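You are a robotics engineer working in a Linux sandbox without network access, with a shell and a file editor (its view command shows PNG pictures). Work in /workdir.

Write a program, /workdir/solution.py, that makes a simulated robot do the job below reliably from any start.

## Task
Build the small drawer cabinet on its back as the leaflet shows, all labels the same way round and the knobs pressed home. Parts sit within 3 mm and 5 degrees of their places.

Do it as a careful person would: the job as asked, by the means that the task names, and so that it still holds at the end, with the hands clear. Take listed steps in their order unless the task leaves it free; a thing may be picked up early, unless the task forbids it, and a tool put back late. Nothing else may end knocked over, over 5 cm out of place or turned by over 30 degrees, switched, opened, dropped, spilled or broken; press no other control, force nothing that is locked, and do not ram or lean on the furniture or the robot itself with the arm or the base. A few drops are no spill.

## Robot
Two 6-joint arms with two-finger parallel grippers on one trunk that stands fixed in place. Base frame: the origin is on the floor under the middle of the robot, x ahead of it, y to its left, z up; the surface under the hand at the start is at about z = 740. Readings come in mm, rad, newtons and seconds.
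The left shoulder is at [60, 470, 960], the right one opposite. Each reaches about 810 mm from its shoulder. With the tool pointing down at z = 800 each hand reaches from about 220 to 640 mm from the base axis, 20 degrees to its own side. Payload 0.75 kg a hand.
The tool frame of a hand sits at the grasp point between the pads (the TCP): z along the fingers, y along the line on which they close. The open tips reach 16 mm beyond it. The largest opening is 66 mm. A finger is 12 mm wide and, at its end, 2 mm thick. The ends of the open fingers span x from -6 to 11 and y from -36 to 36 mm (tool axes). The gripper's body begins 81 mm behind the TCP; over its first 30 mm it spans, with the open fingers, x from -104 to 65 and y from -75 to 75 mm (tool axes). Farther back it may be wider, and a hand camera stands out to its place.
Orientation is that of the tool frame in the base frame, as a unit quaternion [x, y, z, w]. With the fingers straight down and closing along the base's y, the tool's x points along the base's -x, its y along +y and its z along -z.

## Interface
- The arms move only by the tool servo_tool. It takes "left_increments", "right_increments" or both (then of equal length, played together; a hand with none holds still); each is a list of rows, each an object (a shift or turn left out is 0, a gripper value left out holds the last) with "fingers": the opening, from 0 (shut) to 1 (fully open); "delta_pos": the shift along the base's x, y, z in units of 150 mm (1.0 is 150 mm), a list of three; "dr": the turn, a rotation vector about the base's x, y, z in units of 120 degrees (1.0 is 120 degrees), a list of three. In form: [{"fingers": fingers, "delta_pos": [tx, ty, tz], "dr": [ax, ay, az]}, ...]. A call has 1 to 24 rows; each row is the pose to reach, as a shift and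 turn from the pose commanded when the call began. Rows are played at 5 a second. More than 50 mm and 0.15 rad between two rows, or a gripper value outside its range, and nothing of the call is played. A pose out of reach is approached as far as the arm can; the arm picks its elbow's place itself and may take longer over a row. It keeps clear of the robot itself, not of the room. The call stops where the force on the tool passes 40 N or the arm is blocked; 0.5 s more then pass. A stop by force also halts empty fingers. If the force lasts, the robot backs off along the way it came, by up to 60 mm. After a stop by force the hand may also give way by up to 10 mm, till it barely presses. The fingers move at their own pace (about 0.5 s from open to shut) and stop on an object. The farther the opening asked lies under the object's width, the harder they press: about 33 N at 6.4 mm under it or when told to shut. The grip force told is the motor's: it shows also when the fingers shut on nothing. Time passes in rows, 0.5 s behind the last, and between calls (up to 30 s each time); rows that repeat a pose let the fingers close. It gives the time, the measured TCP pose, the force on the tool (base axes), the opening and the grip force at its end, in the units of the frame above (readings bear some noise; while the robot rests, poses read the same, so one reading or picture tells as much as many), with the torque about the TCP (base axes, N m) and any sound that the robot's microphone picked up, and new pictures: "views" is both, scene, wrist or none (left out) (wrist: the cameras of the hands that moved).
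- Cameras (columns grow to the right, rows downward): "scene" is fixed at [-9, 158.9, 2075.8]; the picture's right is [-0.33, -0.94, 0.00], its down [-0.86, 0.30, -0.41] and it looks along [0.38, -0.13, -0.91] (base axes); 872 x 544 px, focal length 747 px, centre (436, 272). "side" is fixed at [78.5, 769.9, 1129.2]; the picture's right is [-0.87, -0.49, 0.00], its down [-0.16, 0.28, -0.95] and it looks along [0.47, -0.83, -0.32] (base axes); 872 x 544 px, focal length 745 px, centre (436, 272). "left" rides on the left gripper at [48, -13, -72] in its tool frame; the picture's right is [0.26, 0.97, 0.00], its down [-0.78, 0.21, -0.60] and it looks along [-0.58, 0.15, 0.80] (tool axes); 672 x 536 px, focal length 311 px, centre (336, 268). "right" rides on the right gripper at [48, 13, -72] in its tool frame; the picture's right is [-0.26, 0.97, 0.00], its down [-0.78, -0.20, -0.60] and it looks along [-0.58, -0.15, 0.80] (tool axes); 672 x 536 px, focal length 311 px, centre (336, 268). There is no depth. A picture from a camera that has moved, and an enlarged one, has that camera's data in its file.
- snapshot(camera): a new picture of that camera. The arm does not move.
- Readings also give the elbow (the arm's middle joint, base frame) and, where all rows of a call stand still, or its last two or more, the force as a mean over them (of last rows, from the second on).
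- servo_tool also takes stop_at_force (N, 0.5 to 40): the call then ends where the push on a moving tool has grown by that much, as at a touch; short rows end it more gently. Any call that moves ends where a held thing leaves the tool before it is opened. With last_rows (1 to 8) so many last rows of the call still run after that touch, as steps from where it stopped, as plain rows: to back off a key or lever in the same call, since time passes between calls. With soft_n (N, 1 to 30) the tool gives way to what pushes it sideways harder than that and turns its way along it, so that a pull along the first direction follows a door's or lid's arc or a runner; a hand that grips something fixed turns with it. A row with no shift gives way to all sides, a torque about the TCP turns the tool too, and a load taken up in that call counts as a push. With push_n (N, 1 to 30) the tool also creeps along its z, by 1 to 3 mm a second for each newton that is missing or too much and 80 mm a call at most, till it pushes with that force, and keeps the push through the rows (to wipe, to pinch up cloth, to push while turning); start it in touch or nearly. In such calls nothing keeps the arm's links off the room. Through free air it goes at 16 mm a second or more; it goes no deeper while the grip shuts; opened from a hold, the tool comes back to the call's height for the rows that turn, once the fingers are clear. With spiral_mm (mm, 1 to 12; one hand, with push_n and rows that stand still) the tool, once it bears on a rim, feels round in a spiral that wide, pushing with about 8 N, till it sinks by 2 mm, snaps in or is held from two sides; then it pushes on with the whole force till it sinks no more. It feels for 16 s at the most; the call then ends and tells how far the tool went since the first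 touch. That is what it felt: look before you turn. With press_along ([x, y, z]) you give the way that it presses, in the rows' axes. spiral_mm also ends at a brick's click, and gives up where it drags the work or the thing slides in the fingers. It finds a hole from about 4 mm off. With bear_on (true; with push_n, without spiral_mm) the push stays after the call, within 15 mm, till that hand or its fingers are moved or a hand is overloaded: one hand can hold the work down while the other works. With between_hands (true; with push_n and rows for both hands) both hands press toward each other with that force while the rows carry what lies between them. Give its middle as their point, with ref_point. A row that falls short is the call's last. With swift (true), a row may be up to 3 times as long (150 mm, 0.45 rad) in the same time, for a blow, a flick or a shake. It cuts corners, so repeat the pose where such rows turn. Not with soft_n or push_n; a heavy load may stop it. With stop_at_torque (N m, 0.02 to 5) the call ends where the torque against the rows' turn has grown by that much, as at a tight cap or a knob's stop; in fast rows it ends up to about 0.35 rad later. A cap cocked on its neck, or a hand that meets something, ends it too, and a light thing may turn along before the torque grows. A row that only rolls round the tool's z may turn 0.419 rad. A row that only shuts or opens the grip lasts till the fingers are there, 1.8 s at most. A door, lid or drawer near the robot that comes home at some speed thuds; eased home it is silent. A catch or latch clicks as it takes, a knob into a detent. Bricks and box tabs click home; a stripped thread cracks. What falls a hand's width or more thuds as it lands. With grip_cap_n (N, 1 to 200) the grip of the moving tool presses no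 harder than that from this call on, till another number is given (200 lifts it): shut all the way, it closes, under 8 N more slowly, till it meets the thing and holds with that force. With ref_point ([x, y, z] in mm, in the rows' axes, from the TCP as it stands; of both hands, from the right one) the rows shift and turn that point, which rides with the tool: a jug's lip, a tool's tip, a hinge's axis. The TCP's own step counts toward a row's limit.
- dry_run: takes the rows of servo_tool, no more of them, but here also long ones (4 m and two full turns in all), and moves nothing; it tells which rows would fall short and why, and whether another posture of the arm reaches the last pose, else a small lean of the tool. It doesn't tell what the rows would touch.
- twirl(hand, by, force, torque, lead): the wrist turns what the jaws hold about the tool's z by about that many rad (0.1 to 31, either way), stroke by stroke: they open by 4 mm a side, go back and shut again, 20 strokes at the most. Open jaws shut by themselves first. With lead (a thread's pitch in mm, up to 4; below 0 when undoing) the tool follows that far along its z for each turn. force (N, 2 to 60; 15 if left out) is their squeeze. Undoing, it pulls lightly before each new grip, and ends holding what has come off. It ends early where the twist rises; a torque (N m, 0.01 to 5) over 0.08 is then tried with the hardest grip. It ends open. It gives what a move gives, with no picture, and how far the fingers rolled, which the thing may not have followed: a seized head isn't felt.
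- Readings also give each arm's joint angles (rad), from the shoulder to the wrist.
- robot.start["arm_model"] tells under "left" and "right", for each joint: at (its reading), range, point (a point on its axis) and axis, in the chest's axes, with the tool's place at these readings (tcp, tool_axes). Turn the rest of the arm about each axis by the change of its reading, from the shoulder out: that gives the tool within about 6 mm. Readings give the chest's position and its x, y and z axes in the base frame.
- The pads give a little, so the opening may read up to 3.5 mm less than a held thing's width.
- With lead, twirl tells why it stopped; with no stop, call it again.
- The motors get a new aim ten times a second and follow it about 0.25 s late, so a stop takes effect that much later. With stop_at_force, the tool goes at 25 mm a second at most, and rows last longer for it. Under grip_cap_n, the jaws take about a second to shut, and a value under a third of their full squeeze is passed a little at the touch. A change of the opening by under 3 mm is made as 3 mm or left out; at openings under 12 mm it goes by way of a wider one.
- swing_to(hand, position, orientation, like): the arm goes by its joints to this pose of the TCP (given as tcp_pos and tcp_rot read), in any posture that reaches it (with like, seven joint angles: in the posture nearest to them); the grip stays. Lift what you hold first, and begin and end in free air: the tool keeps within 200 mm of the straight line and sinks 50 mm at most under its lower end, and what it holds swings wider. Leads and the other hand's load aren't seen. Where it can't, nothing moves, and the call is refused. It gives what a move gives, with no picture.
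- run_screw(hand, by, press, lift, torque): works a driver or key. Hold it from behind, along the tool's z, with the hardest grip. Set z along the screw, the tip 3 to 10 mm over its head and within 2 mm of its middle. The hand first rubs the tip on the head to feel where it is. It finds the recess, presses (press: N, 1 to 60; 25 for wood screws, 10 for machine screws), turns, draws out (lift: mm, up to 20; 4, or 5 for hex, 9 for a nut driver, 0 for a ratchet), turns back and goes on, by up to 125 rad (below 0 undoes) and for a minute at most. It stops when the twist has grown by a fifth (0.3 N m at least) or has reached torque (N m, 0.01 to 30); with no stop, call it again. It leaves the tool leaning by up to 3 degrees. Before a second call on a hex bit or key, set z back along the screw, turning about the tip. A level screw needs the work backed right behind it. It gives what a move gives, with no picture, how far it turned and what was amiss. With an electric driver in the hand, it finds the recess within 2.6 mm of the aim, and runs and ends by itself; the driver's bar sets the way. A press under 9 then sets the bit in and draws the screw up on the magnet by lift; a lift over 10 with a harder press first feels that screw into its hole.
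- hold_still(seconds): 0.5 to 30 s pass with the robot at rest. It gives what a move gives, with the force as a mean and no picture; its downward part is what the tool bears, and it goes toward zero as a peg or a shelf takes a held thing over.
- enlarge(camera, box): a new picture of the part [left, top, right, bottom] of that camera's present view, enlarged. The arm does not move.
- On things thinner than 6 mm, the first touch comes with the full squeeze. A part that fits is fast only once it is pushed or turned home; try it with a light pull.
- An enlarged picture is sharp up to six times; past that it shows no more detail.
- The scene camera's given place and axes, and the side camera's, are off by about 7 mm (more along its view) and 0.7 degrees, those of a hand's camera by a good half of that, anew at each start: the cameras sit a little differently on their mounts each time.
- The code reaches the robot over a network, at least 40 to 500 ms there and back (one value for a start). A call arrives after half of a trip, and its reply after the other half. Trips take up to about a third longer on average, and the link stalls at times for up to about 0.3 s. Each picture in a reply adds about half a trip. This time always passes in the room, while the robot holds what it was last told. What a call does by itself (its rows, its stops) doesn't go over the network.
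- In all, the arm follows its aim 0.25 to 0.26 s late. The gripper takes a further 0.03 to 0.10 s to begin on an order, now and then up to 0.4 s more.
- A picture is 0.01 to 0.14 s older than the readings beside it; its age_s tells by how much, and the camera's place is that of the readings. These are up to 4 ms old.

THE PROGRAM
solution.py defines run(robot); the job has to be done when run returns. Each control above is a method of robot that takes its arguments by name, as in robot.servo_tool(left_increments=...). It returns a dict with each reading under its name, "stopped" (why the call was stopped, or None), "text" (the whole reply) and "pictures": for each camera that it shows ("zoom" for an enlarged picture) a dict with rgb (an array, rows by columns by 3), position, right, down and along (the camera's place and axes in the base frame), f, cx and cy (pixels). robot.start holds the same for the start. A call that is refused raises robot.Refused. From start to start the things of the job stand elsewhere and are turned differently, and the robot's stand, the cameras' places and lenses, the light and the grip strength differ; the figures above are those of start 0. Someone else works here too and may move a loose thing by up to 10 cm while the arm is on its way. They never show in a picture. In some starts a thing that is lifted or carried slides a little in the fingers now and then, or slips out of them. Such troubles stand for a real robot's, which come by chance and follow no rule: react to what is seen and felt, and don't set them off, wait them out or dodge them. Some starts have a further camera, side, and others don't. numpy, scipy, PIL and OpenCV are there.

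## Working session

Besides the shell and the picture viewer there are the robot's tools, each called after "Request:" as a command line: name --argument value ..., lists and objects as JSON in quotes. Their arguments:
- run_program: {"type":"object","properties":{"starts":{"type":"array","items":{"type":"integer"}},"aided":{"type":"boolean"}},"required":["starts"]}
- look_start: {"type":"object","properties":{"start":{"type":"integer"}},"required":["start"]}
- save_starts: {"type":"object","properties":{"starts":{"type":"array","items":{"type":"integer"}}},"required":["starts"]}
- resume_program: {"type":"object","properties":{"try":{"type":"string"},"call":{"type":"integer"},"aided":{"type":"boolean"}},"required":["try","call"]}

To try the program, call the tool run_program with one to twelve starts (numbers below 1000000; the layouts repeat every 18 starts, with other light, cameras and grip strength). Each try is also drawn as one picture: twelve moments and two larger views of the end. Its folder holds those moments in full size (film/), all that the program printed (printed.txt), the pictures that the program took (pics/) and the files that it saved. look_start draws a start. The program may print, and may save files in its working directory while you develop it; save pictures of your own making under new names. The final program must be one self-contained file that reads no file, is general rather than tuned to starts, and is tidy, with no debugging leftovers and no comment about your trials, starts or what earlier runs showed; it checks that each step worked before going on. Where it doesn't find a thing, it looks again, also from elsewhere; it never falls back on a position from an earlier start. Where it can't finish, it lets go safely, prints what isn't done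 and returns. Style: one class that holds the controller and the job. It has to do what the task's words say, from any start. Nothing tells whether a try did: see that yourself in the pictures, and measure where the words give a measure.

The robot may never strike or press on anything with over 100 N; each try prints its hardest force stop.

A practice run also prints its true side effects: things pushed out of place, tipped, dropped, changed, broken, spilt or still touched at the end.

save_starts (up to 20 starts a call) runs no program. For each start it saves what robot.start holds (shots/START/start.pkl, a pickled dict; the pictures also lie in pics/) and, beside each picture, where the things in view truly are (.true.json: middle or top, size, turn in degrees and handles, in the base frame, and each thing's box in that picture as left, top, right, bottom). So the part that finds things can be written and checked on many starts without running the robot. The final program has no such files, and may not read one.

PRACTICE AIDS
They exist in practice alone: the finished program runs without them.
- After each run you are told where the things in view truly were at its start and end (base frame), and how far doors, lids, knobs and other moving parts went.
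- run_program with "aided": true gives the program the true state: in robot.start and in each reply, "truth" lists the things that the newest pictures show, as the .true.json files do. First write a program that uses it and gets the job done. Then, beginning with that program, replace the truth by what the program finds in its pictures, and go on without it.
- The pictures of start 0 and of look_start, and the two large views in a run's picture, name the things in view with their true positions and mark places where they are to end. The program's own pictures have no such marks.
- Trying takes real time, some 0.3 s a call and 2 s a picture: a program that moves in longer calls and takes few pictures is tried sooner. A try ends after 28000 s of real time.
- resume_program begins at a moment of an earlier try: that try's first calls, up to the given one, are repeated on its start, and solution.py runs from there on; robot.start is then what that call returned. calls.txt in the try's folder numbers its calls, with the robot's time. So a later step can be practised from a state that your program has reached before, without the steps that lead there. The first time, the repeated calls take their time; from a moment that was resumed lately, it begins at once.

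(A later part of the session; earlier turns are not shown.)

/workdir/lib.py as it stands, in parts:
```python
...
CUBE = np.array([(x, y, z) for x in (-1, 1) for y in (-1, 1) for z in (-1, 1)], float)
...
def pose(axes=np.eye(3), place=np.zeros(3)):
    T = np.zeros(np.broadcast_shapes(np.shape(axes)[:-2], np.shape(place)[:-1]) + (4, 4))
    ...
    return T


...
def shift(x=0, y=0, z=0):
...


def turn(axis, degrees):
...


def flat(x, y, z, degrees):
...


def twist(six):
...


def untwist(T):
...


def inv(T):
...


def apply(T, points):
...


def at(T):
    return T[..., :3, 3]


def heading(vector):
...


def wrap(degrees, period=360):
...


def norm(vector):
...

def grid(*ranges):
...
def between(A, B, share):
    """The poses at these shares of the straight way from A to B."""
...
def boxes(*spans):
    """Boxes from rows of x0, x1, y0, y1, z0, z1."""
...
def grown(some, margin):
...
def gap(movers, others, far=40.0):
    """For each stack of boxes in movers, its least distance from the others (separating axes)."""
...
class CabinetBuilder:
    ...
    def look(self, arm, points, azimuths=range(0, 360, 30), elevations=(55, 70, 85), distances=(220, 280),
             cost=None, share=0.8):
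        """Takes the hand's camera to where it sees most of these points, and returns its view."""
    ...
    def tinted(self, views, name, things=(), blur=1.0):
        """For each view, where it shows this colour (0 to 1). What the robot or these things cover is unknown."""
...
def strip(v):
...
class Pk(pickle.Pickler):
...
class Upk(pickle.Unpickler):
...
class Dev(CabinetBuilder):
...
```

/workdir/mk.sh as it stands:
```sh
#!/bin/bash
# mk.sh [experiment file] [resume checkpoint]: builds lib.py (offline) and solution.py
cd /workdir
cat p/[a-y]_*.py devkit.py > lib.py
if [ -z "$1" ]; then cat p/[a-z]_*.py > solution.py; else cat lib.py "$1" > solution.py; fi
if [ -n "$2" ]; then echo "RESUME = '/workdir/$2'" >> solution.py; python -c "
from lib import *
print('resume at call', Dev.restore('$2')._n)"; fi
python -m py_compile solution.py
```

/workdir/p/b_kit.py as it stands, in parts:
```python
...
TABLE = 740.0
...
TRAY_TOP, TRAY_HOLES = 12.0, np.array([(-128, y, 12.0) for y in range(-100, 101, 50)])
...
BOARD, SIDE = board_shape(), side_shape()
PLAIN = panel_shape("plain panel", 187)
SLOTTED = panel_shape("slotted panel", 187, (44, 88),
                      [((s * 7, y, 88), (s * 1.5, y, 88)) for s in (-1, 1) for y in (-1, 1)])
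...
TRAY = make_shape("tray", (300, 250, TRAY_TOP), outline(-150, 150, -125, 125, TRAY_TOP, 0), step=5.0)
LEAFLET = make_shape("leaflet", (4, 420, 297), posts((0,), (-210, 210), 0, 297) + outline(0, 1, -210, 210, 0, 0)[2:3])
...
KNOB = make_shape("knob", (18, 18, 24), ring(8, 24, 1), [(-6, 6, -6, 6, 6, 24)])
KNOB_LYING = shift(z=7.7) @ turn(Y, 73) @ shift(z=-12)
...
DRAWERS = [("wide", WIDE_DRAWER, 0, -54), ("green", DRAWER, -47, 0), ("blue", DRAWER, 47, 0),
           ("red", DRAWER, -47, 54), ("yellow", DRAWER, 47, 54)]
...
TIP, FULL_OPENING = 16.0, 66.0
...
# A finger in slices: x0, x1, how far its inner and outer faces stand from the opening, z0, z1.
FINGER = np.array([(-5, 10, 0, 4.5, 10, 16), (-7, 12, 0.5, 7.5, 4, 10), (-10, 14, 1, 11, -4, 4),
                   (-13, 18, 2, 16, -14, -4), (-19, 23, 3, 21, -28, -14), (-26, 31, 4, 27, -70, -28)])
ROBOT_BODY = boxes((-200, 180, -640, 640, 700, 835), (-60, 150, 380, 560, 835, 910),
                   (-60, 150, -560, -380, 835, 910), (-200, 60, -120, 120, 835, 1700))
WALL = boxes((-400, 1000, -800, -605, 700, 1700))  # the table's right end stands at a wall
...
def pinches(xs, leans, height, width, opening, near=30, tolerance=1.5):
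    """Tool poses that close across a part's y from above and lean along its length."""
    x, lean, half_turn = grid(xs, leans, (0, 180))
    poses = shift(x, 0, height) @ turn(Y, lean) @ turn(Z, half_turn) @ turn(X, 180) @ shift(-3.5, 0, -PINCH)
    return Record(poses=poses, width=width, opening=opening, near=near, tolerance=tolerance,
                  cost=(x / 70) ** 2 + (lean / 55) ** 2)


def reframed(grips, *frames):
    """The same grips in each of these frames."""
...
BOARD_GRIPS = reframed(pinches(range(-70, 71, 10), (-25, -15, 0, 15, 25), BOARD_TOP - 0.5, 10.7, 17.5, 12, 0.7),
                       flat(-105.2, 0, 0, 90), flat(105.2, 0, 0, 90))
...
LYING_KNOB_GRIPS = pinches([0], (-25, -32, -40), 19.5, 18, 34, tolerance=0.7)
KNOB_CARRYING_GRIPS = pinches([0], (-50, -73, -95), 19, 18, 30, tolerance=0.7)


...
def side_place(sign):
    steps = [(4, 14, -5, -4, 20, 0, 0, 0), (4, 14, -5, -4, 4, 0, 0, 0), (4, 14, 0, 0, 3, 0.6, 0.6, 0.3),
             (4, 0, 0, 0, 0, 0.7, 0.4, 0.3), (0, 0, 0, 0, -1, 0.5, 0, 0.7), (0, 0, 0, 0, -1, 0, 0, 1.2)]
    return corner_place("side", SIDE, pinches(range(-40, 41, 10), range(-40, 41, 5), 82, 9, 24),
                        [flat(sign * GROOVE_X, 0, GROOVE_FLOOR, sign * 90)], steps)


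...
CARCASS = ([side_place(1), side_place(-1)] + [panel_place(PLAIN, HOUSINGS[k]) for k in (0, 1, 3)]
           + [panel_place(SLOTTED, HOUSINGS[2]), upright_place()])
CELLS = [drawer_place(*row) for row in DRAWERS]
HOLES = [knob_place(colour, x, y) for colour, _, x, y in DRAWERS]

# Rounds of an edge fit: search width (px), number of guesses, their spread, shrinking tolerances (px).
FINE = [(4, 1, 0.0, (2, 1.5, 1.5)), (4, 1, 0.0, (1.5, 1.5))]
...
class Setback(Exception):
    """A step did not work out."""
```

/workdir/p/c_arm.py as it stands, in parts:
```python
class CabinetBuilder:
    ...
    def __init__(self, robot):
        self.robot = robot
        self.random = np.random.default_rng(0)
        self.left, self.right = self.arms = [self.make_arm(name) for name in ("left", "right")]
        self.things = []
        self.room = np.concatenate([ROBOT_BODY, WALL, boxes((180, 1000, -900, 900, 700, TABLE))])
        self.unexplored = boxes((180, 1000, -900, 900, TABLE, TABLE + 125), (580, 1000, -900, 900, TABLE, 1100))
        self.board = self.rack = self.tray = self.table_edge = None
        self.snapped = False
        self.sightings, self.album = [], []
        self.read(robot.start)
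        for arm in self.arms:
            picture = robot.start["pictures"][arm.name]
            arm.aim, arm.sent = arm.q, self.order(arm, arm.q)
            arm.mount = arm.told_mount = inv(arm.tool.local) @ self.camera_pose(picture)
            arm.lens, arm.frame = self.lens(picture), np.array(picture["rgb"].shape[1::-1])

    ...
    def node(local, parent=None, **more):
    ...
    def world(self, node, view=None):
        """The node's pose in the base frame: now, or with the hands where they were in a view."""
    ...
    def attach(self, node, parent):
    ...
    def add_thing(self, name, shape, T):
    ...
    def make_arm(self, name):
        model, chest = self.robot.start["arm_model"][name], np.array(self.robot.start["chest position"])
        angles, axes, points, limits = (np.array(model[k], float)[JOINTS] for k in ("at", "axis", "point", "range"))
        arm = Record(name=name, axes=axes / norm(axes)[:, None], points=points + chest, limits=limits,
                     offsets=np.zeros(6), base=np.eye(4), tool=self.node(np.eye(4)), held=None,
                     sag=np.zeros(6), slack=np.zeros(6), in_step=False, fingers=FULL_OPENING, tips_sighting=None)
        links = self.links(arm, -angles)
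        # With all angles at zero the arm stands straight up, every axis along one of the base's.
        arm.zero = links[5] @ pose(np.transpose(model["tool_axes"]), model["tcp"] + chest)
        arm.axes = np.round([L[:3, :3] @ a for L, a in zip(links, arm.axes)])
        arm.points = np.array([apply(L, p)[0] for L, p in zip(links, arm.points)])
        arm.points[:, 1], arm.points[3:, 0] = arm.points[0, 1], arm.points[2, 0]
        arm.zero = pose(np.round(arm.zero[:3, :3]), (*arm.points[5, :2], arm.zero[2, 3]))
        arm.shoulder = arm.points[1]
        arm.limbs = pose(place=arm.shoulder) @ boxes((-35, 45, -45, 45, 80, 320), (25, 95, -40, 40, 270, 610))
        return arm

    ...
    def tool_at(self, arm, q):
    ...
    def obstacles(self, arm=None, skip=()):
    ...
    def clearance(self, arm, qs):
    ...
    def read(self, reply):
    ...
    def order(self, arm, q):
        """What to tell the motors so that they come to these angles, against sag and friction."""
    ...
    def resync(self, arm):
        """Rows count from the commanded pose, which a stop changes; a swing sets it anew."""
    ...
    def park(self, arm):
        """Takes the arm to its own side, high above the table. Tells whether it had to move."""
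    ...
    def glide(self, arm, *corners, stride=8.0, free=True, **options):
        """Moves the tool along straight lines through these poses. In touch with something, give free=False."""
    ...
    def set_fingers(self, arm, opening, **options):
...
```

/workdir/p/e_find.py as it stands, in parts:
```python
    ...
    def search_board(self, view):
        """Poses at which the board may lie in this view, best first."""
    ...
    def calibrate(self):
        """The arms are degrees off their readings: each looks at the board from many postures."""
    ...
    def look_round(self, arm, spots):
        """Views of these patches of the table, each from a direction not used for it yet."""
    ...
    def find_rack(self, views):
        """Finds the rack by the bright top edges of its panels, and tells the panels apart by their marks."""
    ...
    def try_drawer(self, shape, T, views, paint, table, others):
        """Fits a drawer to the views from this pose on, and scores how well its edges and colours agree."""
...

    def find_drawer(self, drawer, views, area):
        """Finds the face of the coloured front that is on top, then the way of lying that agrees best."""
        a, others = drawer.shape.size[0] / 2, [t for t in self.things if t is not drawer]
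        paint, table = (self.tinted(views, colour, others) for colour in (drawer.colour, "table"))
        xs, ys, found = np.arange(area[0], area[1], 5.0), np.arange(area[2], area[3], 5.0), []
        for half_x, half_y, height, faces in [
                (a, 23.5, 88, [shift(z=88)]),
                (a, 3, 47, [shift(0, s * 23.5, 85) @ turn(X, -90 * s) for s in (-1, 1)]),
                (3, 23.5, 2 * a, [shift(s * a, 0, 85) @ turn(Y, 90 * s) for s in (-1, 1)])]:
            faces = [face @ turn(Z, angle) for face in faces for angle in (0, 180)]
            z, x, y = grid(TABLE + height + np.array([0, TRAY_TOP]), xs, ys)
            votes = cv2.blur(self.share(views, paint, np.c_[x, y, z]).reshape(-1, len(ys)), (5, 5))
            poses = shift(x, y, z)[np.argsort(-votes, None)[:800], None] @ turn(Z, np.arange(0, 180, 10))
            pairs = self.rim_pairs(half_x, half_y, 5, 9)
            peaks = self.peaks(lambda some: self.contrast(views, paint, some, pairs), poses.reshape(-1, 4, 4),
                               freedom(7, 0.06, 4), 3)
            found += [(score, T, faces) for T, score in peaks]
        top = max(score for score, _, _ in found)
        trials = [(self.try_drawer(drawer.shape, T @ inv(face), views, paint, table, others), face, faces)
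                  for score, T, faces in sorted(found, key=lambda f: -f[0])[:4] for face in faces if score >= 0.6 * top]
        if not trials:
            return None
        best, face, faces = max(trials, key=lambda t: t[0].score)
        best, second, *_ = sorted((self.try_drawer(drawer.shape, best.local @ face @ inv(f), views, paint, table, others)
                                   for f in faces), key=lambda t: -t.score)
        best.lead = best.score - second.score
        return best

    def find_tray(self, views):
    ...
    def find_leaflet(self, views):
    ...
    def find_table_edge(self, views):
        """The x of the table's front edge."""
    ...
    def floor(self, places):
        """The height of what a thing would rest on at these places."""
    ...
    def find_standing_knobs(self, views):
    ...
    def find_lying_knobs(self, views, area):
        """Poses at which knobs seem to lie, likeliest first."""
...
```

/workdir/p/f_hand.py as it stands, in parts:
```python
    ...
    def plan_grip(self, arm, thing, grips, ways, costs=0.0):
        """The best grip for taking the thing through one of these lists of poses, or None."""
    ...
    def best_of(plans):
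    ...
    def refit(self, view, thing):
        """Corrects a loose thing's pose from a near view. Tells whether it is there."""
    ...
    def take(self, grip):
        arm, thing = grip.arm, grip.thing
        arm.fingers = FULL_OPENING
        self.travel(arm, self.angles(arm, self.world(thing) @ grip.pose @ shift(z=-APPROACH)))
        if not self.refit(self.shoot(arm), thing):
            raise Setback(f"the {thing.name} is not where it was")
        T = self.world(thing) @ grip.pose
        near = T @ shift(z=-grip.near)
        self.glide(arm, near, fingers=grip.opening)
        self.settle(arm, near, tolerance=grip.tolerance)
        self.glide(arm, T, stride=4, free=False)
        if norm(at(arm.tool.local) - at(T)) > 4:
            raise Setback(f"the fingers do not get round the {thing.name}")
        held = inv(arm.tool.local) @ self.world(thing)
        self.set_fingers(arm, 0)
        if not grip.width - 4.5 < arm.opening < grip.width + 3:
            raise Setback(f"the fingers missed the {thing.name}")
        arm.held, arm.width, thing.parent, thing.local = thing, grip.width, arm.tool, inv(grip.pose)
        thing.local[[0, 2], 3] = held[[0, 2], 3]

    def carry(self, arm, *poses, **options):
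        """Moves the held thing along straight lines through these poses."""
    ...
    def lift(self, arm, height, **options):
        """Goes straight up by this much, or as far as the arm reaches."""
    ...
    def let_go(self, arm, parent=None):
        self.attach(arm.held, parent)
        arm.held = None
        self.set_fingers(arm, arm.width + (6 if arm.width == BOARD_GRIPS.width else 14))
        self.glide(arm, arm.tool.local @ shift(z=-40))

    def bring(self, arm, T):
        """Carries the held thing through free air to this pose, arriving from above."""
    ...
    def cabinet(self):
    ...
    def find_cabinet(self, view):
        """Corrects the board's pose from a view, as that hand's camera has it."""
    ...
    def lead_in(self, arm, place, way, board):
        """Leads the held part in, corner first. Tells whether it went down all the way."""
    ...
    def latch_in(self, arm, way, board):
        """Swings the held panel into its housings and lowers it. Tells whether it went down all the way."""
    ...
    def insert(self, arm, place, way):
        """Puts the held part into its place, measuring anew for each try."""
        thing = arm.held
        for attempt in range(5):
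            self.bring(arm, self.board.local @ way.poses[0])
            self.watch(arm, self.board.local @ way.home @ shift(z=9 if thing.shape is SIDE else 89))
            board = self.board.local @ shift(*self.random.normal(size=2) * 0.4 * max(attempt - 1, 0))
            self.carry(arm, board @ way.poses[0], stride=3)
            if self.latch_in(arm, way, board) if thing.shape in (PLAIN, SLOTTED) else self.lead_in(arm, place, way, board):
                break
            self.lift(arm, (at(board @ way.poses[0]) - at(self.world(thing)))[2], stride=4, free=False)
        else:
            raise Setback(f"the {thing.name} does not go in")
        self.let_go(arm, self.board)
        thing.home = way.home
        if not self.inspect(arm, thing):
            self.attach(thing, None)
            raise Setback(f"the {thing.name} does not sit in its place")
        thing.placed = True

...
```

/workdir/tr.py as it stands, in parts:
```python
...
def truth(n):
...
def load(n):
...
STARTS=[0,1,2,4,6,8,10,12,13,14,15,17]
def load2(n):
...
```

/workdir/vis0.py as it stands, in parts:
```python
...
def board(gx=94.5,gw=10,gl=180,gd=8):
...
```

```bash
cd /workdir && python - <<'E'
s=open('p/f_hand.py').read()
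s=s.replace('''        held = inv(arm.tool.local) @ self.world(thing)
        self.set_fingers(arm, 0)
        if not grip.width - 4.5 < arm.opening < grip.width + 3:
            raise Setback(f"the fingers missed the {thing.name}")
        arm.held, arm.width, thing.parent, thing.local = thing, grip.width, arm.tool, inv(grip.pose)
        thing.local[[0, 2], 3] = held[[0, 2], 3]
''','''        miss = twist(untwist(inv(arm.tool.local) @ T) * (1, 0, 1, 0, 1, 0))
        arm.grip = grip
        self.set_fingers(arm, 0)
        if not self.grips_it(arm):
            raise Setback(f"the fingers missed the {thing.name}")
        arm.held, thing.parent, thing.local = thing, arm.tool, miss @ inv(grip.pose)

    @staticmethod
    def grips_it(arm):
        return max(arm.grip.width - 4.5, 1.5) < arm.opening < arm.grip.width + 3
''').replace('''        self.attach(arm.held, parent)
        arm.held = None
        self.set_fingers(arm, arm.width + (6 if arm.width == BOARD_GRIPS.width else 14))
''','''        self.attach(arm.held, parent)
        arm.held = None
        self.set_fingers(arm, arm.grip.opening - 1)
''').replace('''            if self.latch_in(arm, way, board) if thing.shape in (PLAIN, SLOTTED) else self.lead_in(arm, place, way, board):
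''','''            if self.latch_in(arm, way, board) if "panel" in thing.name else self.lead_in(arm, place, way, board):
''')
open('p/f_hand.py','w').write(s)
s=open('p/b_kit.py').read()
s=s.replace("FINGER = np.array([(-5, 10, 0, 4.5, 10, 16)","FINGER = np.array([(-3.5, 9.5, 0, 4.5, 10, 16)")
s=s.replace('''KNOB_CARRYING_GRIPS = pinches([0], (-50, -73, -95), 19, 18, 30, tolerance=0.7)
''','''KNOB_CARRYING_GRIPS = reframed(pinches([0], (-30, -15, 0, 15, 30), -0.5, 18, 28, tolerance=0.7),
                               shift(z=19) @ turn(Y, -73))


def drawer_carrying_grips(shape):
    """Across the front or the back, and through the open side round an end wall."""
    a, wall = shape.size[0] / 2, pose(np.column_stack([Z, X, Y]), 44 * Z)
    return [reframed(pinches((10 - a, 0, a - 10), range(-60, 61, 10), 85, 47, 64), np.eye(4), shift(z=88) @ turn(Y, 180)),
            reframed(pinches((-20, -10, 0), range(-60, 61, 10), 14, 4, 22), shift(2 - a) @ wall, shift(a - 2) @ wall)]
''')
open('p/b_kit.py','w').write(s)
s=open('p/c_arm.py').read()
s=s.replace("tool=self.node(np.eye(4)), held=None,","tool=self.node(np.eye(4)), held=None, grip=None,")
open('p/c_arm.py','w').write(s)

open('p/g_job.py','w').write('''
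    # ------------------------------------------------------------------------ the survey

    def survey(self):
        """Finds everything on the table. What was not looked at stays out of bounds."""
        leaflet = self.find_leaflet(self.album)
        if leaflet.match < 0.6:
            leaflet = self.find_leaflet(self.album + self.look_round(self.right, [(480, -160), (480, -60)] * 2))
        if leaflet.match >= 0.6:
            self.add_thing("leaflet", LEAFLET, leaflet.local)
            self.unexplored = self.unexplored[:1]
        views = []
        while not self.rack:
            if len(views) > 8:
                raise Setback("the rack of panels is not to be found")
            views += self.look_round(self.left, [(470, 230)] * 3)
            self.find_rack(views[-3:])
        views = self.look_round(self.right, TRAY_SIDE)
        self.find_drawers(views)
        tray = self.find_tray(self.album + views)
        if tray.match < 0.6:
            raise Setback("the tray is not to be found")
        self.tray = self.add_thing("tray", TRAY, tray.local)
        self.table_edge = self.find_table_edge(self.album + views)
        self.find_knobs(views)
        self.unexplored, self.album = boxes((at(self.rack.local)[0] + 130, 1000, 200, 900, TABLE, TABLE + 125)), []

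    def loose(self, *kinds):
        return [t for t in self.things if t.shape.kind in kinds and t.parent is None]

    def forget(self, things):
        self.things = [t for t in self.things if not any(t is gone for gone in things)]

    def find_drawers(self, views):
        """Finds the drawers that are not in the cabinet, adding views where these leave doubt."""
        self.forget(self.loose("drawer"))
        for colour, shape, _, _ in sorted(DRAWERS, key=lambda row: ("blue", "red", "green", "yellow", "wide").index(row[0])):
            if any(t.name == colour + " drawer" for t in self.things):
                continue
            for spots in (), WHOLE_TABLE[:3], WHOLE_TABLE[3:], None:
                trial = self.find_drawer(shape, colour, views, LOOSE_AREA)
                if trial and trial.match > 0.75 and trial.score > 150 and trial.lead > 30:
                    self.add_thing(colour + " drawer", shape, trial.local)
                    break
                if spots is None:
                    print(f"The {colour} drawer is not to be found.")
                    break
                views += self.look_round(self.right, ([apply(trial.local, 44 * Z)[0, :2]] * 3 if trial else []) + list(spots))

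    def find_knobs(self, views):
        """Finds the knobs that are not in the cabinet. One that seems to lie about gets a look from near."""
        self.forget(self.loose("knob"))
        for T in self.find_standing_knobs(views):
            self.add_thing("knob", KNOB, T)
        missing = len(HOLES) - sum(t.shape is KNOB for t in self.things)
        for T in self.find_lying_knobs(views, LOOSE_AREA)[:missing + 3] if missing > 0 else []:
            view = self.look(self.right, apply(T @ KNOB.hull, CUBE * 1.5) + 8 * Z, elevations=(65, 75, 88),
                             distances=(170, 210, 260), cost=lambda qs, cameras: 0.01 * norm(at(cameras) - at(T) - 150 * Z))
            knob = self.node(T, shape=KNOB)
            if view and self.refit(view, knob) and knob.match > 0.72:
                self.add_thing("knob", KNOB, knob.local)
                missing -= 1
                if not missing:
                    break

    def survey_loose(self):
        """Looks anew for the drawers and knobs, which may have been moved."""
        kept, self.unexplored = self.unexplored, boxes((180, 1000, -900, 900, TABLE, TABLE + 125))
        try:
            views = self.look_round(self.right, TRAY_SIDE)
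            self.find_drawers(views)
            self.find_knobs(views)
        finally:
            self.unexplored = kept

    # ------------------------------------------------------------------------ making room

    def free_spots(self, thing, rests, angles, reserved):
        """Poses in which the thing can rest on the table or on the tray, clear of everything else."""
        x, y, angle = grid(np.arange(self.table_edge + 25, 660, 20), np.arange(-560, 0, 20), angles)
        poses = (flat(x, y, self.floor(np.c_[x, y, 0 * x]), angle)[:, None] @ rests).reshape(-1, 4, 4)
        hulls = poses @ thing.shape.hull
        corners = apply(grown(hulls, 8), CUBE)
        level = (self.floor(corners.reshape(-1, 3)).reshape(-1, 8) > TABLE).all(1)
        level |= gap(hulls[:, None], self.tray.local @ TRAY.hull) > 15
        others = np.concatenate([ROBOT_BODY, WALL, self.obstacles(skip=[thing, self.tray])[len(self.room):], reserved])
        room = gap(hulls[:, None], others)
        usable = level & (room > 18) & (corners[..., 0].min(1) > self.table_edge + 5)
        return poses[usable], (norm(at(poses)[:, :2] - (430, -300)) / 400 - room / 60)[usable]

    def set_down(self, arm, T):
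        self.bring(arm, shift(z=10) @ T)
        self.carry(arm, shift(z=-0.5) @ T, stride=2, free=False)
        thing = arm.held
        self.let_go(arm)
        thing.local = T

    def lay_anew(self, thing, reserved=np.zeros((0, 4, 4))):
        """Moves a drawer or knob to a free spot, standing or lying so that it can be taken up for its place."""
        if thing.shape is KNOB:
            families, goals = [KNOB_CARRYING_GRIPS], [(KNOB_LYING[None], range(150, 271, 30))]
        else:
            a = thing.shape.size[0] / 2
            halfway = [shift(z=a) @ turn(Y, angle) @ shift(z=-44) for angle in (90, -90)]
            families = drawer_carrying_grips(thing.shape)
            goals = [(np.eye(4)[None], range(0, 360, 30))] + [(np.array(halfway), range(0, 360, 45))] * int(thing.local[2, 2] < -0.5)
        for rests, angles in goals:
            spots, costs = self.free_spots(thing, rests, angles, reserved)
            ways = shift(z=np.array([25, 0])) @ spots[:, None]
            plan = self.best_of(self.plan_grip(arm, thing, grips, ways, costs) for arm in self.arms for grips in families)
            if plan:
                self.take(plan)
                self.lift(plan.arm, 40)
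                return self.set_down(plan.arm, spots[plan.way])
        raise Setback(f"no way to take hold of the {thing.name}")

    def fixtures(self):
        return np.concatenate([ROBOT_BODY] + [t.local @ t.shape.hull for t in self.loose("rack", "tray", "leaflet")])

    def drag_way(self, site):
        """Poses along which the board slides to the site without meeting anything fixed, or None."""
        start = self.board.local @ turn(Z, 180 * (site[:3, 0] @ self.board.local[:3, 0] < 0))
        needed = min(gap(start @ BOARD.hull[None], self.fixtures())[0] - 1, 8)
        for attempt in range(300):
            via = between(start, site, self.random.uniform(0.2, 0.8))
            via = via @ flat(*self.random.normal(size=2) * min(attempt, 60), 0, self.random.normal() * min(attempt / 3, 25))
            way = np.concatenate([between(start, via, np.arange(6) / 6), between(via, site, np.arange(7) / 6)])
            if gap(way[:, None] @ BOARD.hull, self.fixtures()).min() >= needed and at(way)[:, 0].min() > self.table_edge + 55:
                return way @ inv(start) @ self.board.local
        return None

    def choose_site(self):
        """Where on the table the left arm reaches all of the carcass best, and the right arm all the cells."""
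        x, y, angle = grid(range(310, 460, 12), range(-130, 80, 12), range(0, 360, 15))
        sites = np.concatenate([self.board.local @ turn(Z, np.array([0, 180])), flat(x, y, TABLE, angle)])
        overhang = self.table_edge - apply(sites @ BOARD.hull, CUBE)[..., 0].min(1)
        usable = (gap(sites[:, None] @ BOARD.hull, self.fixtures()) > 14) & (overhang < 45) & (at(sites)[:, 0] > self.table_edge + 65)
        sites, merits = sites[usable], []
        for arm, places in (self.left, CARCASS), (self.right, CELLS):
            for place in places:
                some = slice(None, None, 7)
                tools = np.array([way.poses[0] for way in place.ways])[:, None] @ place.grips.poses[some]
                ease = self.ease(arm, self.angles(arm, sites[:, None, None] @ tools))
                merits.append((2 * np.minimum(ease, 0.6) + 3 * np.minimum(ease, 0.1) - place.grips.cost[some]).max((1, 2)))
        turned = abs(wrap(heading(sites[:, :3, 0]) - heading(self.board.local[:3, 0]), 180))
        merit = (np.min(merits, 0) + np.mean(merits, 0) - turned / 300 - np.maximum(overhang[usable], 0) / 150
                 + 0.15 * sites[:, 0, 1])
        return next((site for site in sites[np.argsort(-merit)[:40]] if self.drag_way(site) is not None), self.board.local)

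    def locate_board(self):
        points = apply(self.board.local @ shift(z=1), BOARD.points[::8])
        for arm in self.right, self.left, self.right:
            view = self.look(arm, points, elevations=(60, 75, 88), distances=(260, 320), share=0.6,
                             cost=lambda qs, cameras: 0.3 * abs(qs - arm.q).sum(1) + self.random.random(len(qs)))
            last = flat(*at(self.board.local)[:2], TABLE, heading(self.board.local[:3, 0]))
            for T in [last] + self.search_board(view) if view else []:
                self.board.local = T @ turn(Z, 180 * (T[:3, 0] @ last[:3, 0] < 0))
                try:
                    return self.find_cabinet(view)
                except Setback:
                    self.board.local = last
        raise Setback("the board is not to be found")

    def drag_board(self, way):
        """Pinches the board's rim beside a groove and slides it along the way, or as much of it as one grip allows."""
        for count in 13, 9, 6, 4:
            plan = self.best_of(self.plan_grip(arm, self.board, BOARD_GRIPS, [way[:count]]) for arm in self.arms)
            if plan:
                break
        else:
            raise Setback("no way to take hold of the board")
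        arm = plan.arm
        self.take(plan)
        height = shift(z=at(self.world(self.board))[2] - TABLE)
        self.carry(arm, *height @ way[1:count], stride=4, free=False)
        for _ in range(2):
            lag = (at(way[count - 1]) - at(self.world(self.board))) * (1, 1, 0)
            self.glide(arm, pose(place=np.clip(lag, -15, 15)) @ self.tool_at(arm, arm.aim), stride=3, free=False)
        self.glide(arm, arm.tool.local, free=False)
        self.let_go(arm)
        arm.fingers = FULL_OPENING
        self.locate_board()

    def place_board(self):
        """Takes one step toward having the board at its site. Tells whether it is there."""
        if self.site is None:
            self.site = self.choose_site()
        if self.site[:3, 0] @ self.board.local[:3, 0] < 0:
            self.board.local = self.board.local @ turn(Z, 180)
        there = norm(apply(self.site @ BOARD.hull, CUBE) - apply(self.board.local @ BOARD.hull, CUBE)).max() < 13
        way = self.board.local[None] if there else self.drag_way(self.site)
        if way is None:
            self.site = None
            raise Setback("no way to slide the board")
        swept = (way[:, None] @ BOARD.hull)[:, 0]
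        for thing in self.loose("drawer", "knob"):
            standing = thing.shape is KNOB and thing.local[2, 2] > 0.99
            if not standing and gap(thing.local @ thing.shape.hull[None], swept)[0] < (3 if there else 10):
                self.lay_anew(thing, swept)
                return False
        if not there:
            self.drag_board(way)
        return there

    # ------------------------------------------------------------------------ the job

    def candidates(self, place):
        return [t for t in self.loose(place.shape.kind) if t.name == place.name]

    def plan_mounting(self, place):
        ways = self.board.local @ np.array([way.poses for way in place.ways])
        plans = []
        for thing in self.candidates(place):
            grips = LYING_KNOB_GRIPS if thing.shape is KNOB and thing.local[2, 2] < 0.99 else place.grips
            if grips is not LYING_KNOB_GRIPS or gap(thing.local @ KNOB.hull[None], self.tray.local @ TRAY.hull)[0] > 3 or at(thing.local)[2] > TABLE + TRAY_TOP:
                plans += [self.plan_grip(arm, thing, grips, ways, place.costs) for arm in self.arms]
        plan = self.best_of(plans)
        if plan:
            plan.place = place
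        return plan

    def mount_one(self, places):
        """Takes one step toward filling these places. Tells whether all are filled."""
        places = [place for place in places if not any(place is done for done in self.done)]
        if not places:
            return True
        plan = next((arm.grip for arm in self.arms if arm.held), None)
        if plan is None:
            plan = next(filter(None, map(self.plan_mounting, places)), None)
            if plan is None:
                things = [thing for place in places for thing in self.candidates(place)]
                if not things or things[0].shape.kind not in ("drawer", "knob"):
                    raise Setback(f"no {places[0].name} can be taken up")
                self.lay_anew(things[self.setbacks % len(things)])
                return False
            self.take(plan)
            self.lift(plan.arm, 60)
        (self.insert_knob if plan.place.shape is KNOB else self.insert)(plan.arm, plan.place, plan.place.ways[plan.way])
        self.done.append(plan.place)
        return False

    def recover(self):
        """Gets the hands into free air, and looks anew at whatever may have moved."""
        for arm in self.arms:
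            if not arm.in_step:
                self.resync(arm)
            if arm.held and not (self.grips_it(arm) and hasattr(arm.grip, "place")):
                self.let_go(arm)
            elif arm.held:
                self.lift(arm, 100, stride=4, free=False)
            elif self.clearance(arm, arm.q[None])[0] < 20:
                self.set_fingers(arm, max(arm.opening, arm.grip.opening if arm.grip else 0))
                self.glide(arm, arm.tool.local @ shift(z=-40), free=False)
            arm.fingers = 0 if arm.held else FULL_OPENING
        if not any(arm.held for arm in self.arms):
            self.locate_board()
            self.survey_loose()

    def persist(self, step, *arguments):
        """Repeats a step until it tells that it is through; after a setback it looks again and goes on."""
        self.setbacks = 0
        for _ in range(40):
            try:
                if step(*arguments):
                    return
            except Setback as setback:
                print(f"Setback: {setback}.")
                self.setbacks += 1
                if self.setbacks > 4:
                    raise
                self.recover()
        raise Setback("the work does not get on")

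    def build(self):
        try:
            self.calibrate()
            self.survey()
            self.persist(self.place_board)
            for places in CARCASS[:2], CARCASS[2:5], CARCASS[5:6], CARCASS[6:], CELLS, HOLES:
                self.persist(self.mount_one, places)
        except Setback as setback:
            print(f"Stopped: {setback}.")
        for arm in self.arms:
            self.park(arm)
''')
s=open('p/c_arm.py').read()
s=s.replace("self.board = self.rack = self.tray = self.table_edge = None\n        self.snapped = False","self.board = self.rack = self.tray = self.table_edge = self.site = None\n        self.done, self.setbacks, self.snapped = [], 0, False")
open('p/c_arm.py','w').write(s)
s=open('p/b_kit.py').read()
s=s.replace('''# Rounds of an edge fit''','''# Where the right hand's camera looks for drawers and knobs, first and then further, and where they are sought.
TRAY_SIDE = [(340, -120), (350, -300), (480, -420), (500, -290), (640, -320), (570, -180)]
WHOLE_TABLE = [(340, -480), (620, -480), (450, -150), (330, 0), (560, -40), (680, -230)]
LOOSE_AREA = (230, 780, -590, 120)

# Rounds of an edge fit''')
open('p/b_kit.py','w').write(s)
s=open('p/e_find.py').read()
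s=s.replace('''    def find_drawer(self, drawer, views, area):''','''    def find_drawer(self, shape, colour, views, area):''').replace('''        a, others = drawer.shape.size[0] / 2, [t for t in self.things if t is not drawer]
        paint, table = (self.tinted(views, colour, others) for colour in (drawer.colour, "table"))''','''        a, others = shape.size[0] / 2, self.things
        flat_things = "board", "tray"
        paint, table = (self.tinted(views, name, [t for t in others if t.name not in flat_things]) for name in (colour, "table"))''').replace("self.try_drawer(drawer.shape,","self.try_drawer(shape,")
s=s.replace('''        flat_things = "board", "tray"
        paint, table = (self.tinted(views, name, [t for t in others if t.name not in flat_things]) for name in (colour, "table"))''','''        paint, table = (self.tinted(views, name, [t for t in others if t.shape is not TRAY]) for name in (colour, "table"))''')
open('p/e_find.py','w').write(s)
E
cat > t/plan1.py <<'E'
import sys; sys.path.insert(0,'/workdir')
from tr import *
for n in (map(int,sys.argv[1:]) if len(sys.argv)>1 else STARTS):
    d=load2(n); d.tray=d.things[-1]; V=d.V['right']; t0=time.time()
    leaf=d.find_leaflet(d.V['cal']); old=[t for t in d.things if t.name=='leaflet'][0]
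    d.rack=[t for t in d.things if t.name=='rack'][0]; d.table_edge=d.find_table_edge(d.V['cal']+V); d.site=None; d.done=[]
    for t in d.things:
        if t.shape.kind=='drawer': t.name+=' drawer'
    for T in d.find_standing_knobs(V): d.add_thing('knob',KNOB,T)
    k=5-len(d.loose('knob'))
    for T in d.find_lying_knobs(V,LOOSE_AREA)[:k]: d.add_thing('knob',KNOB,T)
    d.unexplored=boxes((at(d.rack.local)[0] + 130, 1000, 200, 900, TABLE, TABLE + 125))
    d.V=None; t1=time.time()
    site=d.choose_site(); t2=time.time()
    print(n,'leaf',round(norm(at(leaf.local)-at(old.local))),round(leaf.match,2),'board',at(d.board.local)[:2].round(),round(heading(d.board.local[:3,0])),'site',at(site)[:2],round(heading(site[:3,0])),f'{t2-t1:.0f}s',end=' ')
    pickle_name=f'/workdir/t/site{n}.pkl'; d.site=site; d._n=0; d._x=None
    with open(pickle_name,'wb') as f: Pk(f).dump({k:v for k,v in vars(d).items() if k!='robot'})
    d.board.local=site
    print([(lambda p:round(float(p.merit),1) if p else None)(d.plan_mounting(p)) for p in CARCASS+CELLS+HOLES],f'{time.time()-t2:.0f}s',flush=True)
E
./mk.sh x/e13.py; (python t/plan1.py 0 1 2 4 6 8 > t/o1.txt 2>&1 &) ; python t/plan1.py 10 12 13 14 15 17; sleep 12; cat t/o1.txt
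```

```text
10 leaf 18 0.65 board [509. -37.] 89 site [370. -34.] -90 2s [None, 2.3, 2.0, 2.0, 1.3, 1.1, 0.7, 2.1, 2.2, 2.2, None, None, 2.3, 2.2, 2.3, 2.2, 2.3] 4s
12 leaf 15 0.75 board [519. -66.] 90 site [358. -34.] -90 2s [None, 2.3, 2.1, 2.0, 1.5, 1.3, 0.4, 2.1, 2.2, 2.2, None, 2.3, 2.3, 2.1, 2.3, 2.1, 2.3] 4s
13 leaf 19 0.0 board [532.  -2.] 7 site [370.  14.] 0 3s [1.9, 2.3, 0.0, 1.9, 2.1, 1.9, 1.9, 2.3, 2.2, 1.9, None, None, 2.3, 2.2, 2.2, 2.2, 1.9] 4s
14 leaf 272 0.46 board [515. -61.] 84 site [346. -22.] -90 3s [None, 2.3, 2.1, 2.0, 1.7, 1.6, 1.4, 2.1, 2.2, 2.3, None, 2.3, 2.3, 2.1, 2.3, 2.1, 2.3] 4s
15 leaf 17 0.7 board [488.   3.] 175 site [382.   2.] -15 2s [1.1, 2.3, 1.3, 1.9, 2.1, 1.7, 1.9, 2.3, 2.1, 1.9, None, None, 2.3, 2.2, 2.2, 2.1, 1.9] 4s
17 leaf 9 0.89 board [445. -18.] 91 site [346.   2.] -90 2s [0.8, 2.3, 2.1, 2.1, 1.9, 1.8, 1.7, 2.2, 2.1, 2.2, 2.0, 2.2, 2.3, 2.2, 2.3, 1.9, 2.3] 4s
0 leaf 55 0.0 board [500.  -8.] 99 site [358.  14.] -90 3s [1.3, 2.3, 2.1, 2.1, 1.9, 1.8, 1.8, 2.3, 2.1, 2.2, None, 2.2, 2.3, 2.1, 2.3, 1.8, 2.2] 4s
1 leaf 13 0.77 board [ 432. -113.] -1 site [334. -70.] -15 2s [0.2, 2.3, None, 1.1, 2.0, 1.3, 1.6, 2.3, 2.3, 2.3, 2.2, 2.2, 2.1, 2.1, 2.1, 2.1, 2.1] 4s
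2 leaf 196 0.47 board [473. -60.] 88 site [346. -22.] -90 2s [None, 2.3, 2.1, 2.1, 1.7, 1.6, 1.5, 2.1, 2.2, 2.2, 2.0, 2.3, 2.2, 2.1, 2.2, 2.1, 2.2] 4s
4 leaf 10 0.82 board [458.   0.] 101 site [358.  14.] -90 2s [1.3, 2.3, 2.1, 2.1, 1.9, 1.9, 1.9, 2.3, 2.1, 2.2, None, 2.2, 2.2, 2.1, 2.2, 1.8, 2.2] 4s
6 leaf 12 0.76 board [451.   3.] 178 site [358.  14.] 0 2s [2.1, 2.3, 0.6, 2.0, 2.1, 1.9, 1.9, 2.3, 2.2, 1.9, None, 0.6, 2.3, 2.3, 2.2, 2.2, 1.9] 4s
8 leaf 18 0.62 board [453.   6.] 86 site [358.  14.] -90 2s [1.3, 2.3, 2.1, 2.1, 1.9, 1.8, 1.9, 2.3, 2.1, 2.2, None, None, 2.2, 2.1, 2.2, 1.9, 2.2] 3s
```

```bash
cd /workdir && python - <<'E'
from tr import *
print([(n,[t for t in truth(n) if 'board' in t['name']][0]['yaw']) for n in range(18)])
print(json.load(open(glob.glob('/workdir/shots/1/pics/*scene*.true.json')[0])).keys())
print([t for t in truth(1) if 'board' in t['name']][0])
E
```

```text
[(0, -81.0), (1, -1.0), (2, -93.0), (3, -86.0), (4, -80.0), (5, -90.0), (6, -3.0), (7, -91.0), (8, -94.0), (9, 92.0), (10, -90.0), (11, -84.0), (12, -90.0), (13, 8.0), (14, 84.0), (15, -5.0), (16, 108.0), (17, -89.0)]
dict_keys(['time_s', 'things'])
{'name': 'grooved back board', 'centre': [434.0, -117.0, 746.0], 'size': [222.0, 198.0, 12.0], 'yaw': -1.0, 'tilt': 0, 'foot_top_z': [740.0, 752.0], 'box': [65, 86, 309, 314]}
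```

```bash
cd /workdir && python - <<'E'
s=open('p/g_job.py').read()
a=s.index('        leaflet = self.find_leaflet(self.album)'); b=s.index('        tray = self.find_tray')
s=s[:a]+'''        rack_views = []
        while not self.rack:
            if len(rack_views) > 8:
                raise Setback("the rack of panels is not to be found")
            rack_views += self.look_round(self.left, [(470, 230)] * 3)
            self.find_rack(rack_views[-3:])
        views = self.look_round(self.right, TRAY_SIDE)
        for spots in [(600, -150), (600, -50), (600, 50)], [(680, -100), (680, 0), (680, 100)], []:
            leaflet = self.find_leaflet(self.album + rack_views + views)
            if leaflet.match > 0.7 and leaflet.shown > 300:
                self.add_thing("leaflet", LEAFLET, leaflet.local)
                self.unexplored = self.unexplored[:1]
                break
            views += self.look_round(self.right, spots)
        self.find_drawers(views)
'''+s[b:]
s=s.replace('''                some = slice(None, None, 7)
                tools = np.array([way.poses[0] for way in place.ways])[:, None] @ place.grips.poses[some]
                ease = self.ease(arm, self.angles(arm, sites[:, None, None] @ tools))
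''','''                some = place.grips.few
                tools = np.array([way.poses[[0, -2]] for way in place.ways])[:, None] @ place.grips.poses[some, None]
                ease = self.ease(arm, self.angles(arm, sites[:, None, None, None] @ tools)).min(-1)
''').replace("range(0, 360, 15))\n        sites = np.conc","range(0, 360, 10))\n        sites = np.conc")
open('p/g_job.py','w').write(s)
s=open('p/b_kit.py').read()
s=s.replace('''                  cost=(x / 70) ** 2 + (lean / 55) ** 2)''','''                  cost=(x / 70) ** 2 + (lean / 55) ** 2, few=(x * lean >= 0) & np.isin(abs(x), (0, max(xs))) & (lean % 15 == 0))''')
s=s.replace("range(-40, 41, 5)","range(-45, 46, 5)")
open('p/b_kit.py','w').write(s)
E
cat > t/sim.py <<'E'
import sys; sys.path.insert(0,'/workdir')
from tr import *
class Sim(Dev):
    def play(s,arm,path,fingers=None,**k):
        arm.q=arm.aim=path[-1]; arm.sent=s.order(arm,arm.q); arm.tool.local=s.tool_at(arm,arm.q); arm.in_step=True
        if fingers is not None: arm.fingers=fingers
        arm.opening=arm.fingers if arm.fingers>0 else arm.grip.width
    def resync(s,arm): arm.in_step=True
    def shoot(s,*a): return Record(local=np.eye(4),parent=None)
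    def refit(s,*a): return True
    def fit(s,*a,**k): pass
    def find_cabinet(s,*a): pass
    def fit_held(s,*a): pass
    def misplacement(s,v,t): t.local=t.home; return 0
    def locate_board(s): s.board.local=flat(*at(s.board.local)[:2],TABLE,heading(s.board.local[:3,0]))
    def survey_loose(s): pass
    def press_home(s,*a): return True
    def push(s,arm,p,f,T): s.glide(arm,T)
    def loaded(s,arm,poses,*a): return poses
    def views_of(s,arm,points,count,**o):
        v,c=Dev.views_of(s,arm,points,count,**o)
        if len(v)<2: print(f'<{len(v)} views>',end=' ')
        return v,c
    def take(s,g):
        lean=np.degrees(np.arccos(-(s.world(g.thing)@g.pose)[2,2]))
        print(f"{g.thing.name[:6].strip()}{'' if hasattr(g,'place') else '*'}:{g.arm.name[0]}{g.merit:.1f}/{lean:.0f}",end=' '); Dev.take(s,g)
    def set_down(s,arm,T): print(f'->({T[0,3]:.0f},{T[1,3]:.0f})',end=' '); Dev.set_down(s,arm,T)
for n in (map(int,sys.argv[1:]) if len(sys.argv)>1 else STARTS):
    d=Sim.__new__(Sim); d.__dict__.update(Upk(open(f'/workdir/t/site{n}.pkl','rb')).load()); d.robot=Record(n=0,clock=0); t0=time.time()
    d.room=np.concatenate([d.room,WALL]); d.site=d.choose_site()
    for a in d.arms: a.grip=None
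    print(n,at(d.site)[:2].round(),round(heading(d.site[:3,0])),f'{time.time()-t0:.0f}s',end=' ')
    d.calibrate=d.survey=lambda:None
    d.build(); print(f'{time.time()-t0:.0f}s',flush=True)
E
./mk.sh x/e13.py; (python t/sim.py 0 1 2 4 6 8 > t/o1.txt 2>&1 &) ; python t/sim.py 10 12 13 14 15 17 2>&1 | tail -60; sleep 20; cat t/o1.txt | tail -40
```

```text
10 [382. -34.] -100 4s Setback: no way to take hold of the yellow drawer.
Setback: no way to take hold of the yellow drawer.
Setback: no way to take hold of the yellow drawer.
Setback: no way to take hold of the yellow drawer.
Setback: no way to take hold of the yellow drawer.
Stopped: no way to take hold of the yellow drawer.
5s
12 [370. -22.] -100 4s yellow*:r2.3/13 ->(437,-520) board*:r2.1/0 side:l0.8/30 side:l2.3/5 plain:l2.3/5 plain:l2.2/15 plain:l0.7/25 slotte:l2.1/20 uprigh:l2.0/10 wide d:r0.4/10 green:r1.7/14 blue d:r1.8/5 yellow:r1.9/0 red dr*:r0.8/38 ->(457,-300) red dr:r1.5/15 knob:r2.3/0 knob:r2.1/15 knob:r2.3/0 knob:r2.0/15 knob:r2.3/0 11s
13 [370.  14.] -100 5s yellow*:r1.8/29 ->(377,-520) board*:r1.7/15 side:l1.7/25 side:l2.3/0 plain:l2.3/0 plain:l2.3/5 plain:l1.5/15 slotte:l2.2/10 uprigh:l2.2/5 wide d:r1.2/0 green:r1.5/20 blue d:r0.8/0 yellow:r1.4/10 Setback: no way to take hold of the red drawer.
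Setback: no way to take hold of the red drawer.
Setback: no way to take hold of the red drawer.
Setback: no way to take hold of the red drawer.
Setback: no way to take hold of the red drawer.
Stopped: no way to take hold of the red drawer.
12s
14 [334. -10.] -110 6s board*:r1.6/0 side:l1.9/15 side:l2.3/0 plain:l2.3/0 plain:l2.3/5 plain:l1.1/20 slotte:l2.2/10 uprigh:l2.2/5 wide d:r0.6/10 green:r1.2/5 blue d:r1.9/1 yellow:r1.9/0 Setback: no way to take hold of the red drawer.
Setback: no way to take hold of the red drawer.
Setback: no way to take hold of the red drawer.
Setback: no way to take hold of the red drawer.
Setback: no way to take hold of the red drawer.
Stopped: no way to take hold of the red drawer.
14s
15 [370.  14.] -100 4s yellow*:r2.6/0 ->(413,-220) board*:r1.5/15 side:l1.7/25 side:l2.3/0 plain:l2.3/0 plain:l2.3/5 plain:l1.5/15 slotte:l2.2/10 uprigh:l2.2/5 wide d:r1.8/5 green:r1.5/15 blue d:r1.8/0 yellow:r1.8/5 red dr*:r3.0/0 ->(433,-300) red dr:r1.4/20 knob:r2.2/0 knob:r2.0/15 knob:r2.2/0 knob:r1.6/30 knob*:r1.9/0 ->(424,-300) knob:r0.4/33 11s
17 [358.   2.] -100 4s board*:l1.2/25 side:l1.6/25 side:l2.3/0 plain:l2.3/0 plain:l2.3/5 plain:l1.5/15 slotte:l2.2/10 uprigh:l2.2/5 wide d:r1.8/0 green:r1.6/15 blue d:r1.8/0 red dr:r1.4/16 yellow:r1.8/5 knob:r2.3/0 knob:r2.1/15 knob:r2.3/0 knob:r1.7/30 knob:r2.1/15 9s
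0 [370.  14.] -100 5s knob*:r2.0/0 ->(397,-369) board*:r1.2/15 side:l1.7/25 side:l2.3/0 plain:l2.3/0 plain:l2.3/5 plain:l1.5/15 slotte:l2.2/10 uprigh:l2.2/5 wide d:r1.8/5 green:r1.5/15 blue d:r1.8/0 yellow:r1.8/5 red dr*:r2.9/0 ->(437,-300) red dr:r1.4/20 knob:r2.2/0 knob:r2.0/15 knob:r2.2/0 knob:r1.7/30 knob:r1.5/48 11s
1 [322. -58.] -10 5s board*:r1.6/15 side:l1.6/25 side:l2.3/5 plain:r0.2/40 plain:l1.7/20 <1 views> plain:l2.1/5 slotte:l2.2/10 uprigh:l2.2/5 wide d:r1.9/1 green:r1.9/1 blue d:r1.9/1 red dr:r1.9/0 yellow:r1.8/0 knob:r2.1/15 knob:r2.0/15 knob:r1.8/15 knob:r1.5/30 knob:r1.5/30 14s
2 [334. -22.] -100 6s board*:r-0.1/25 board*:r1.6/15 side:l1.1/30 side:l2.3/0 plain:l2.3/5 plain:l2.3/10 plain:l1.5/15 slotte:l2.1/15 uprigh:l2.1/5 wide d:r0.1/20 Setback: no clear way for the right arm.
green:r1.6/1 blue d:r1.9/0 red dr:r1.5/10 yellow:r1.9/0 knob:r2.2/0 knob:r2.1/15 knob:r2.1/15 knob:r2.1/15 knob*:r2.3/0 ->(424,-300) knob:r0.4/33 13s
4 [358.  26.] -90 5s board*:l1.1/15 side:l1.6/20 side:l2.3/2 plain:l2.3/0 plain:l2.3/0 plain:l2.0/10 slotte:l2.2/0 uprigh:l2.2/5 wide d:r1.8/5 green:r1.5/20 blue d:r1.8/0 yellow:r1.8/5 red dr*:r2.7/23 ->(437,-300) red dr:r1.3/25 knob:r2.3/0 knob:r1.9/15 knob:r2.2/0 knob:r1.6/30 Setback: no way to take hold of the knob.
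Setback: no way to take hold of the knob.
Setback: no way to take hold of the knob.
Setback: no way to take hold of the knob.
Setback: no way to take hold of the knob.
Stopped: no way to take hold of the knob.
10s
/workdir/t/sim.py:25: RuntimeWarning: invalid value encountered in arccos
  lean=np.degrees(np.arccos(-(s.world(g.thing)@g.pose)[2,2]))
6 [370.  14.] -100 4s board*:r1.0/25 board*:r2.2/nan side:l1.7/20 side:l2.3/0 plain:l2.3/0 plain:l2.3/5 plain:l1.6/15 slotte:l2.2/10 uprigh:l2.2/5 wide d:r1.8/5 green:r1.5/20 blue d:r1.7/0 yellow:r1.8/5 Setback: no way to take hold of the red drawer.
Setback: no way to take hold of the red drawer.
Setback: no way to take hold of the red drawer.
Setback: no way to take hold of the red drawer.
Setback: no way to take hold of the red drawer.
Stopped: no way to take hold of the red drawer.
13s
8 [358.  26.] -90 5s yellow*:r2.0/39 ->(397,-200) board*:r1.6/0 side:l1.7/25 <0 views> side:l2.3/0 plain:l2.3/0 plain:l2.3/0 plain:l2.0/15 slotte:l2.2/5 uprigh:l2.2/5 wide d:r1.8/0 green:r1.5/20 blue d:r1.8/0 yellow:r1.7/5 red dr*:r2.9/0 ->(437,-300) red dr:r1.3/25 knob:r2.2/0 knob:r1.9/15 knob:r2.2/0 Setback: no way to take hold of the knob.
Setback: no way to take hold of the knob.
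Setback: no way to take hold of the knob.
Setback: no way to take hold of the knob.
Setback: no way to take hold of the knob.
Stopped: no way to take hold of the knob.
13s
```

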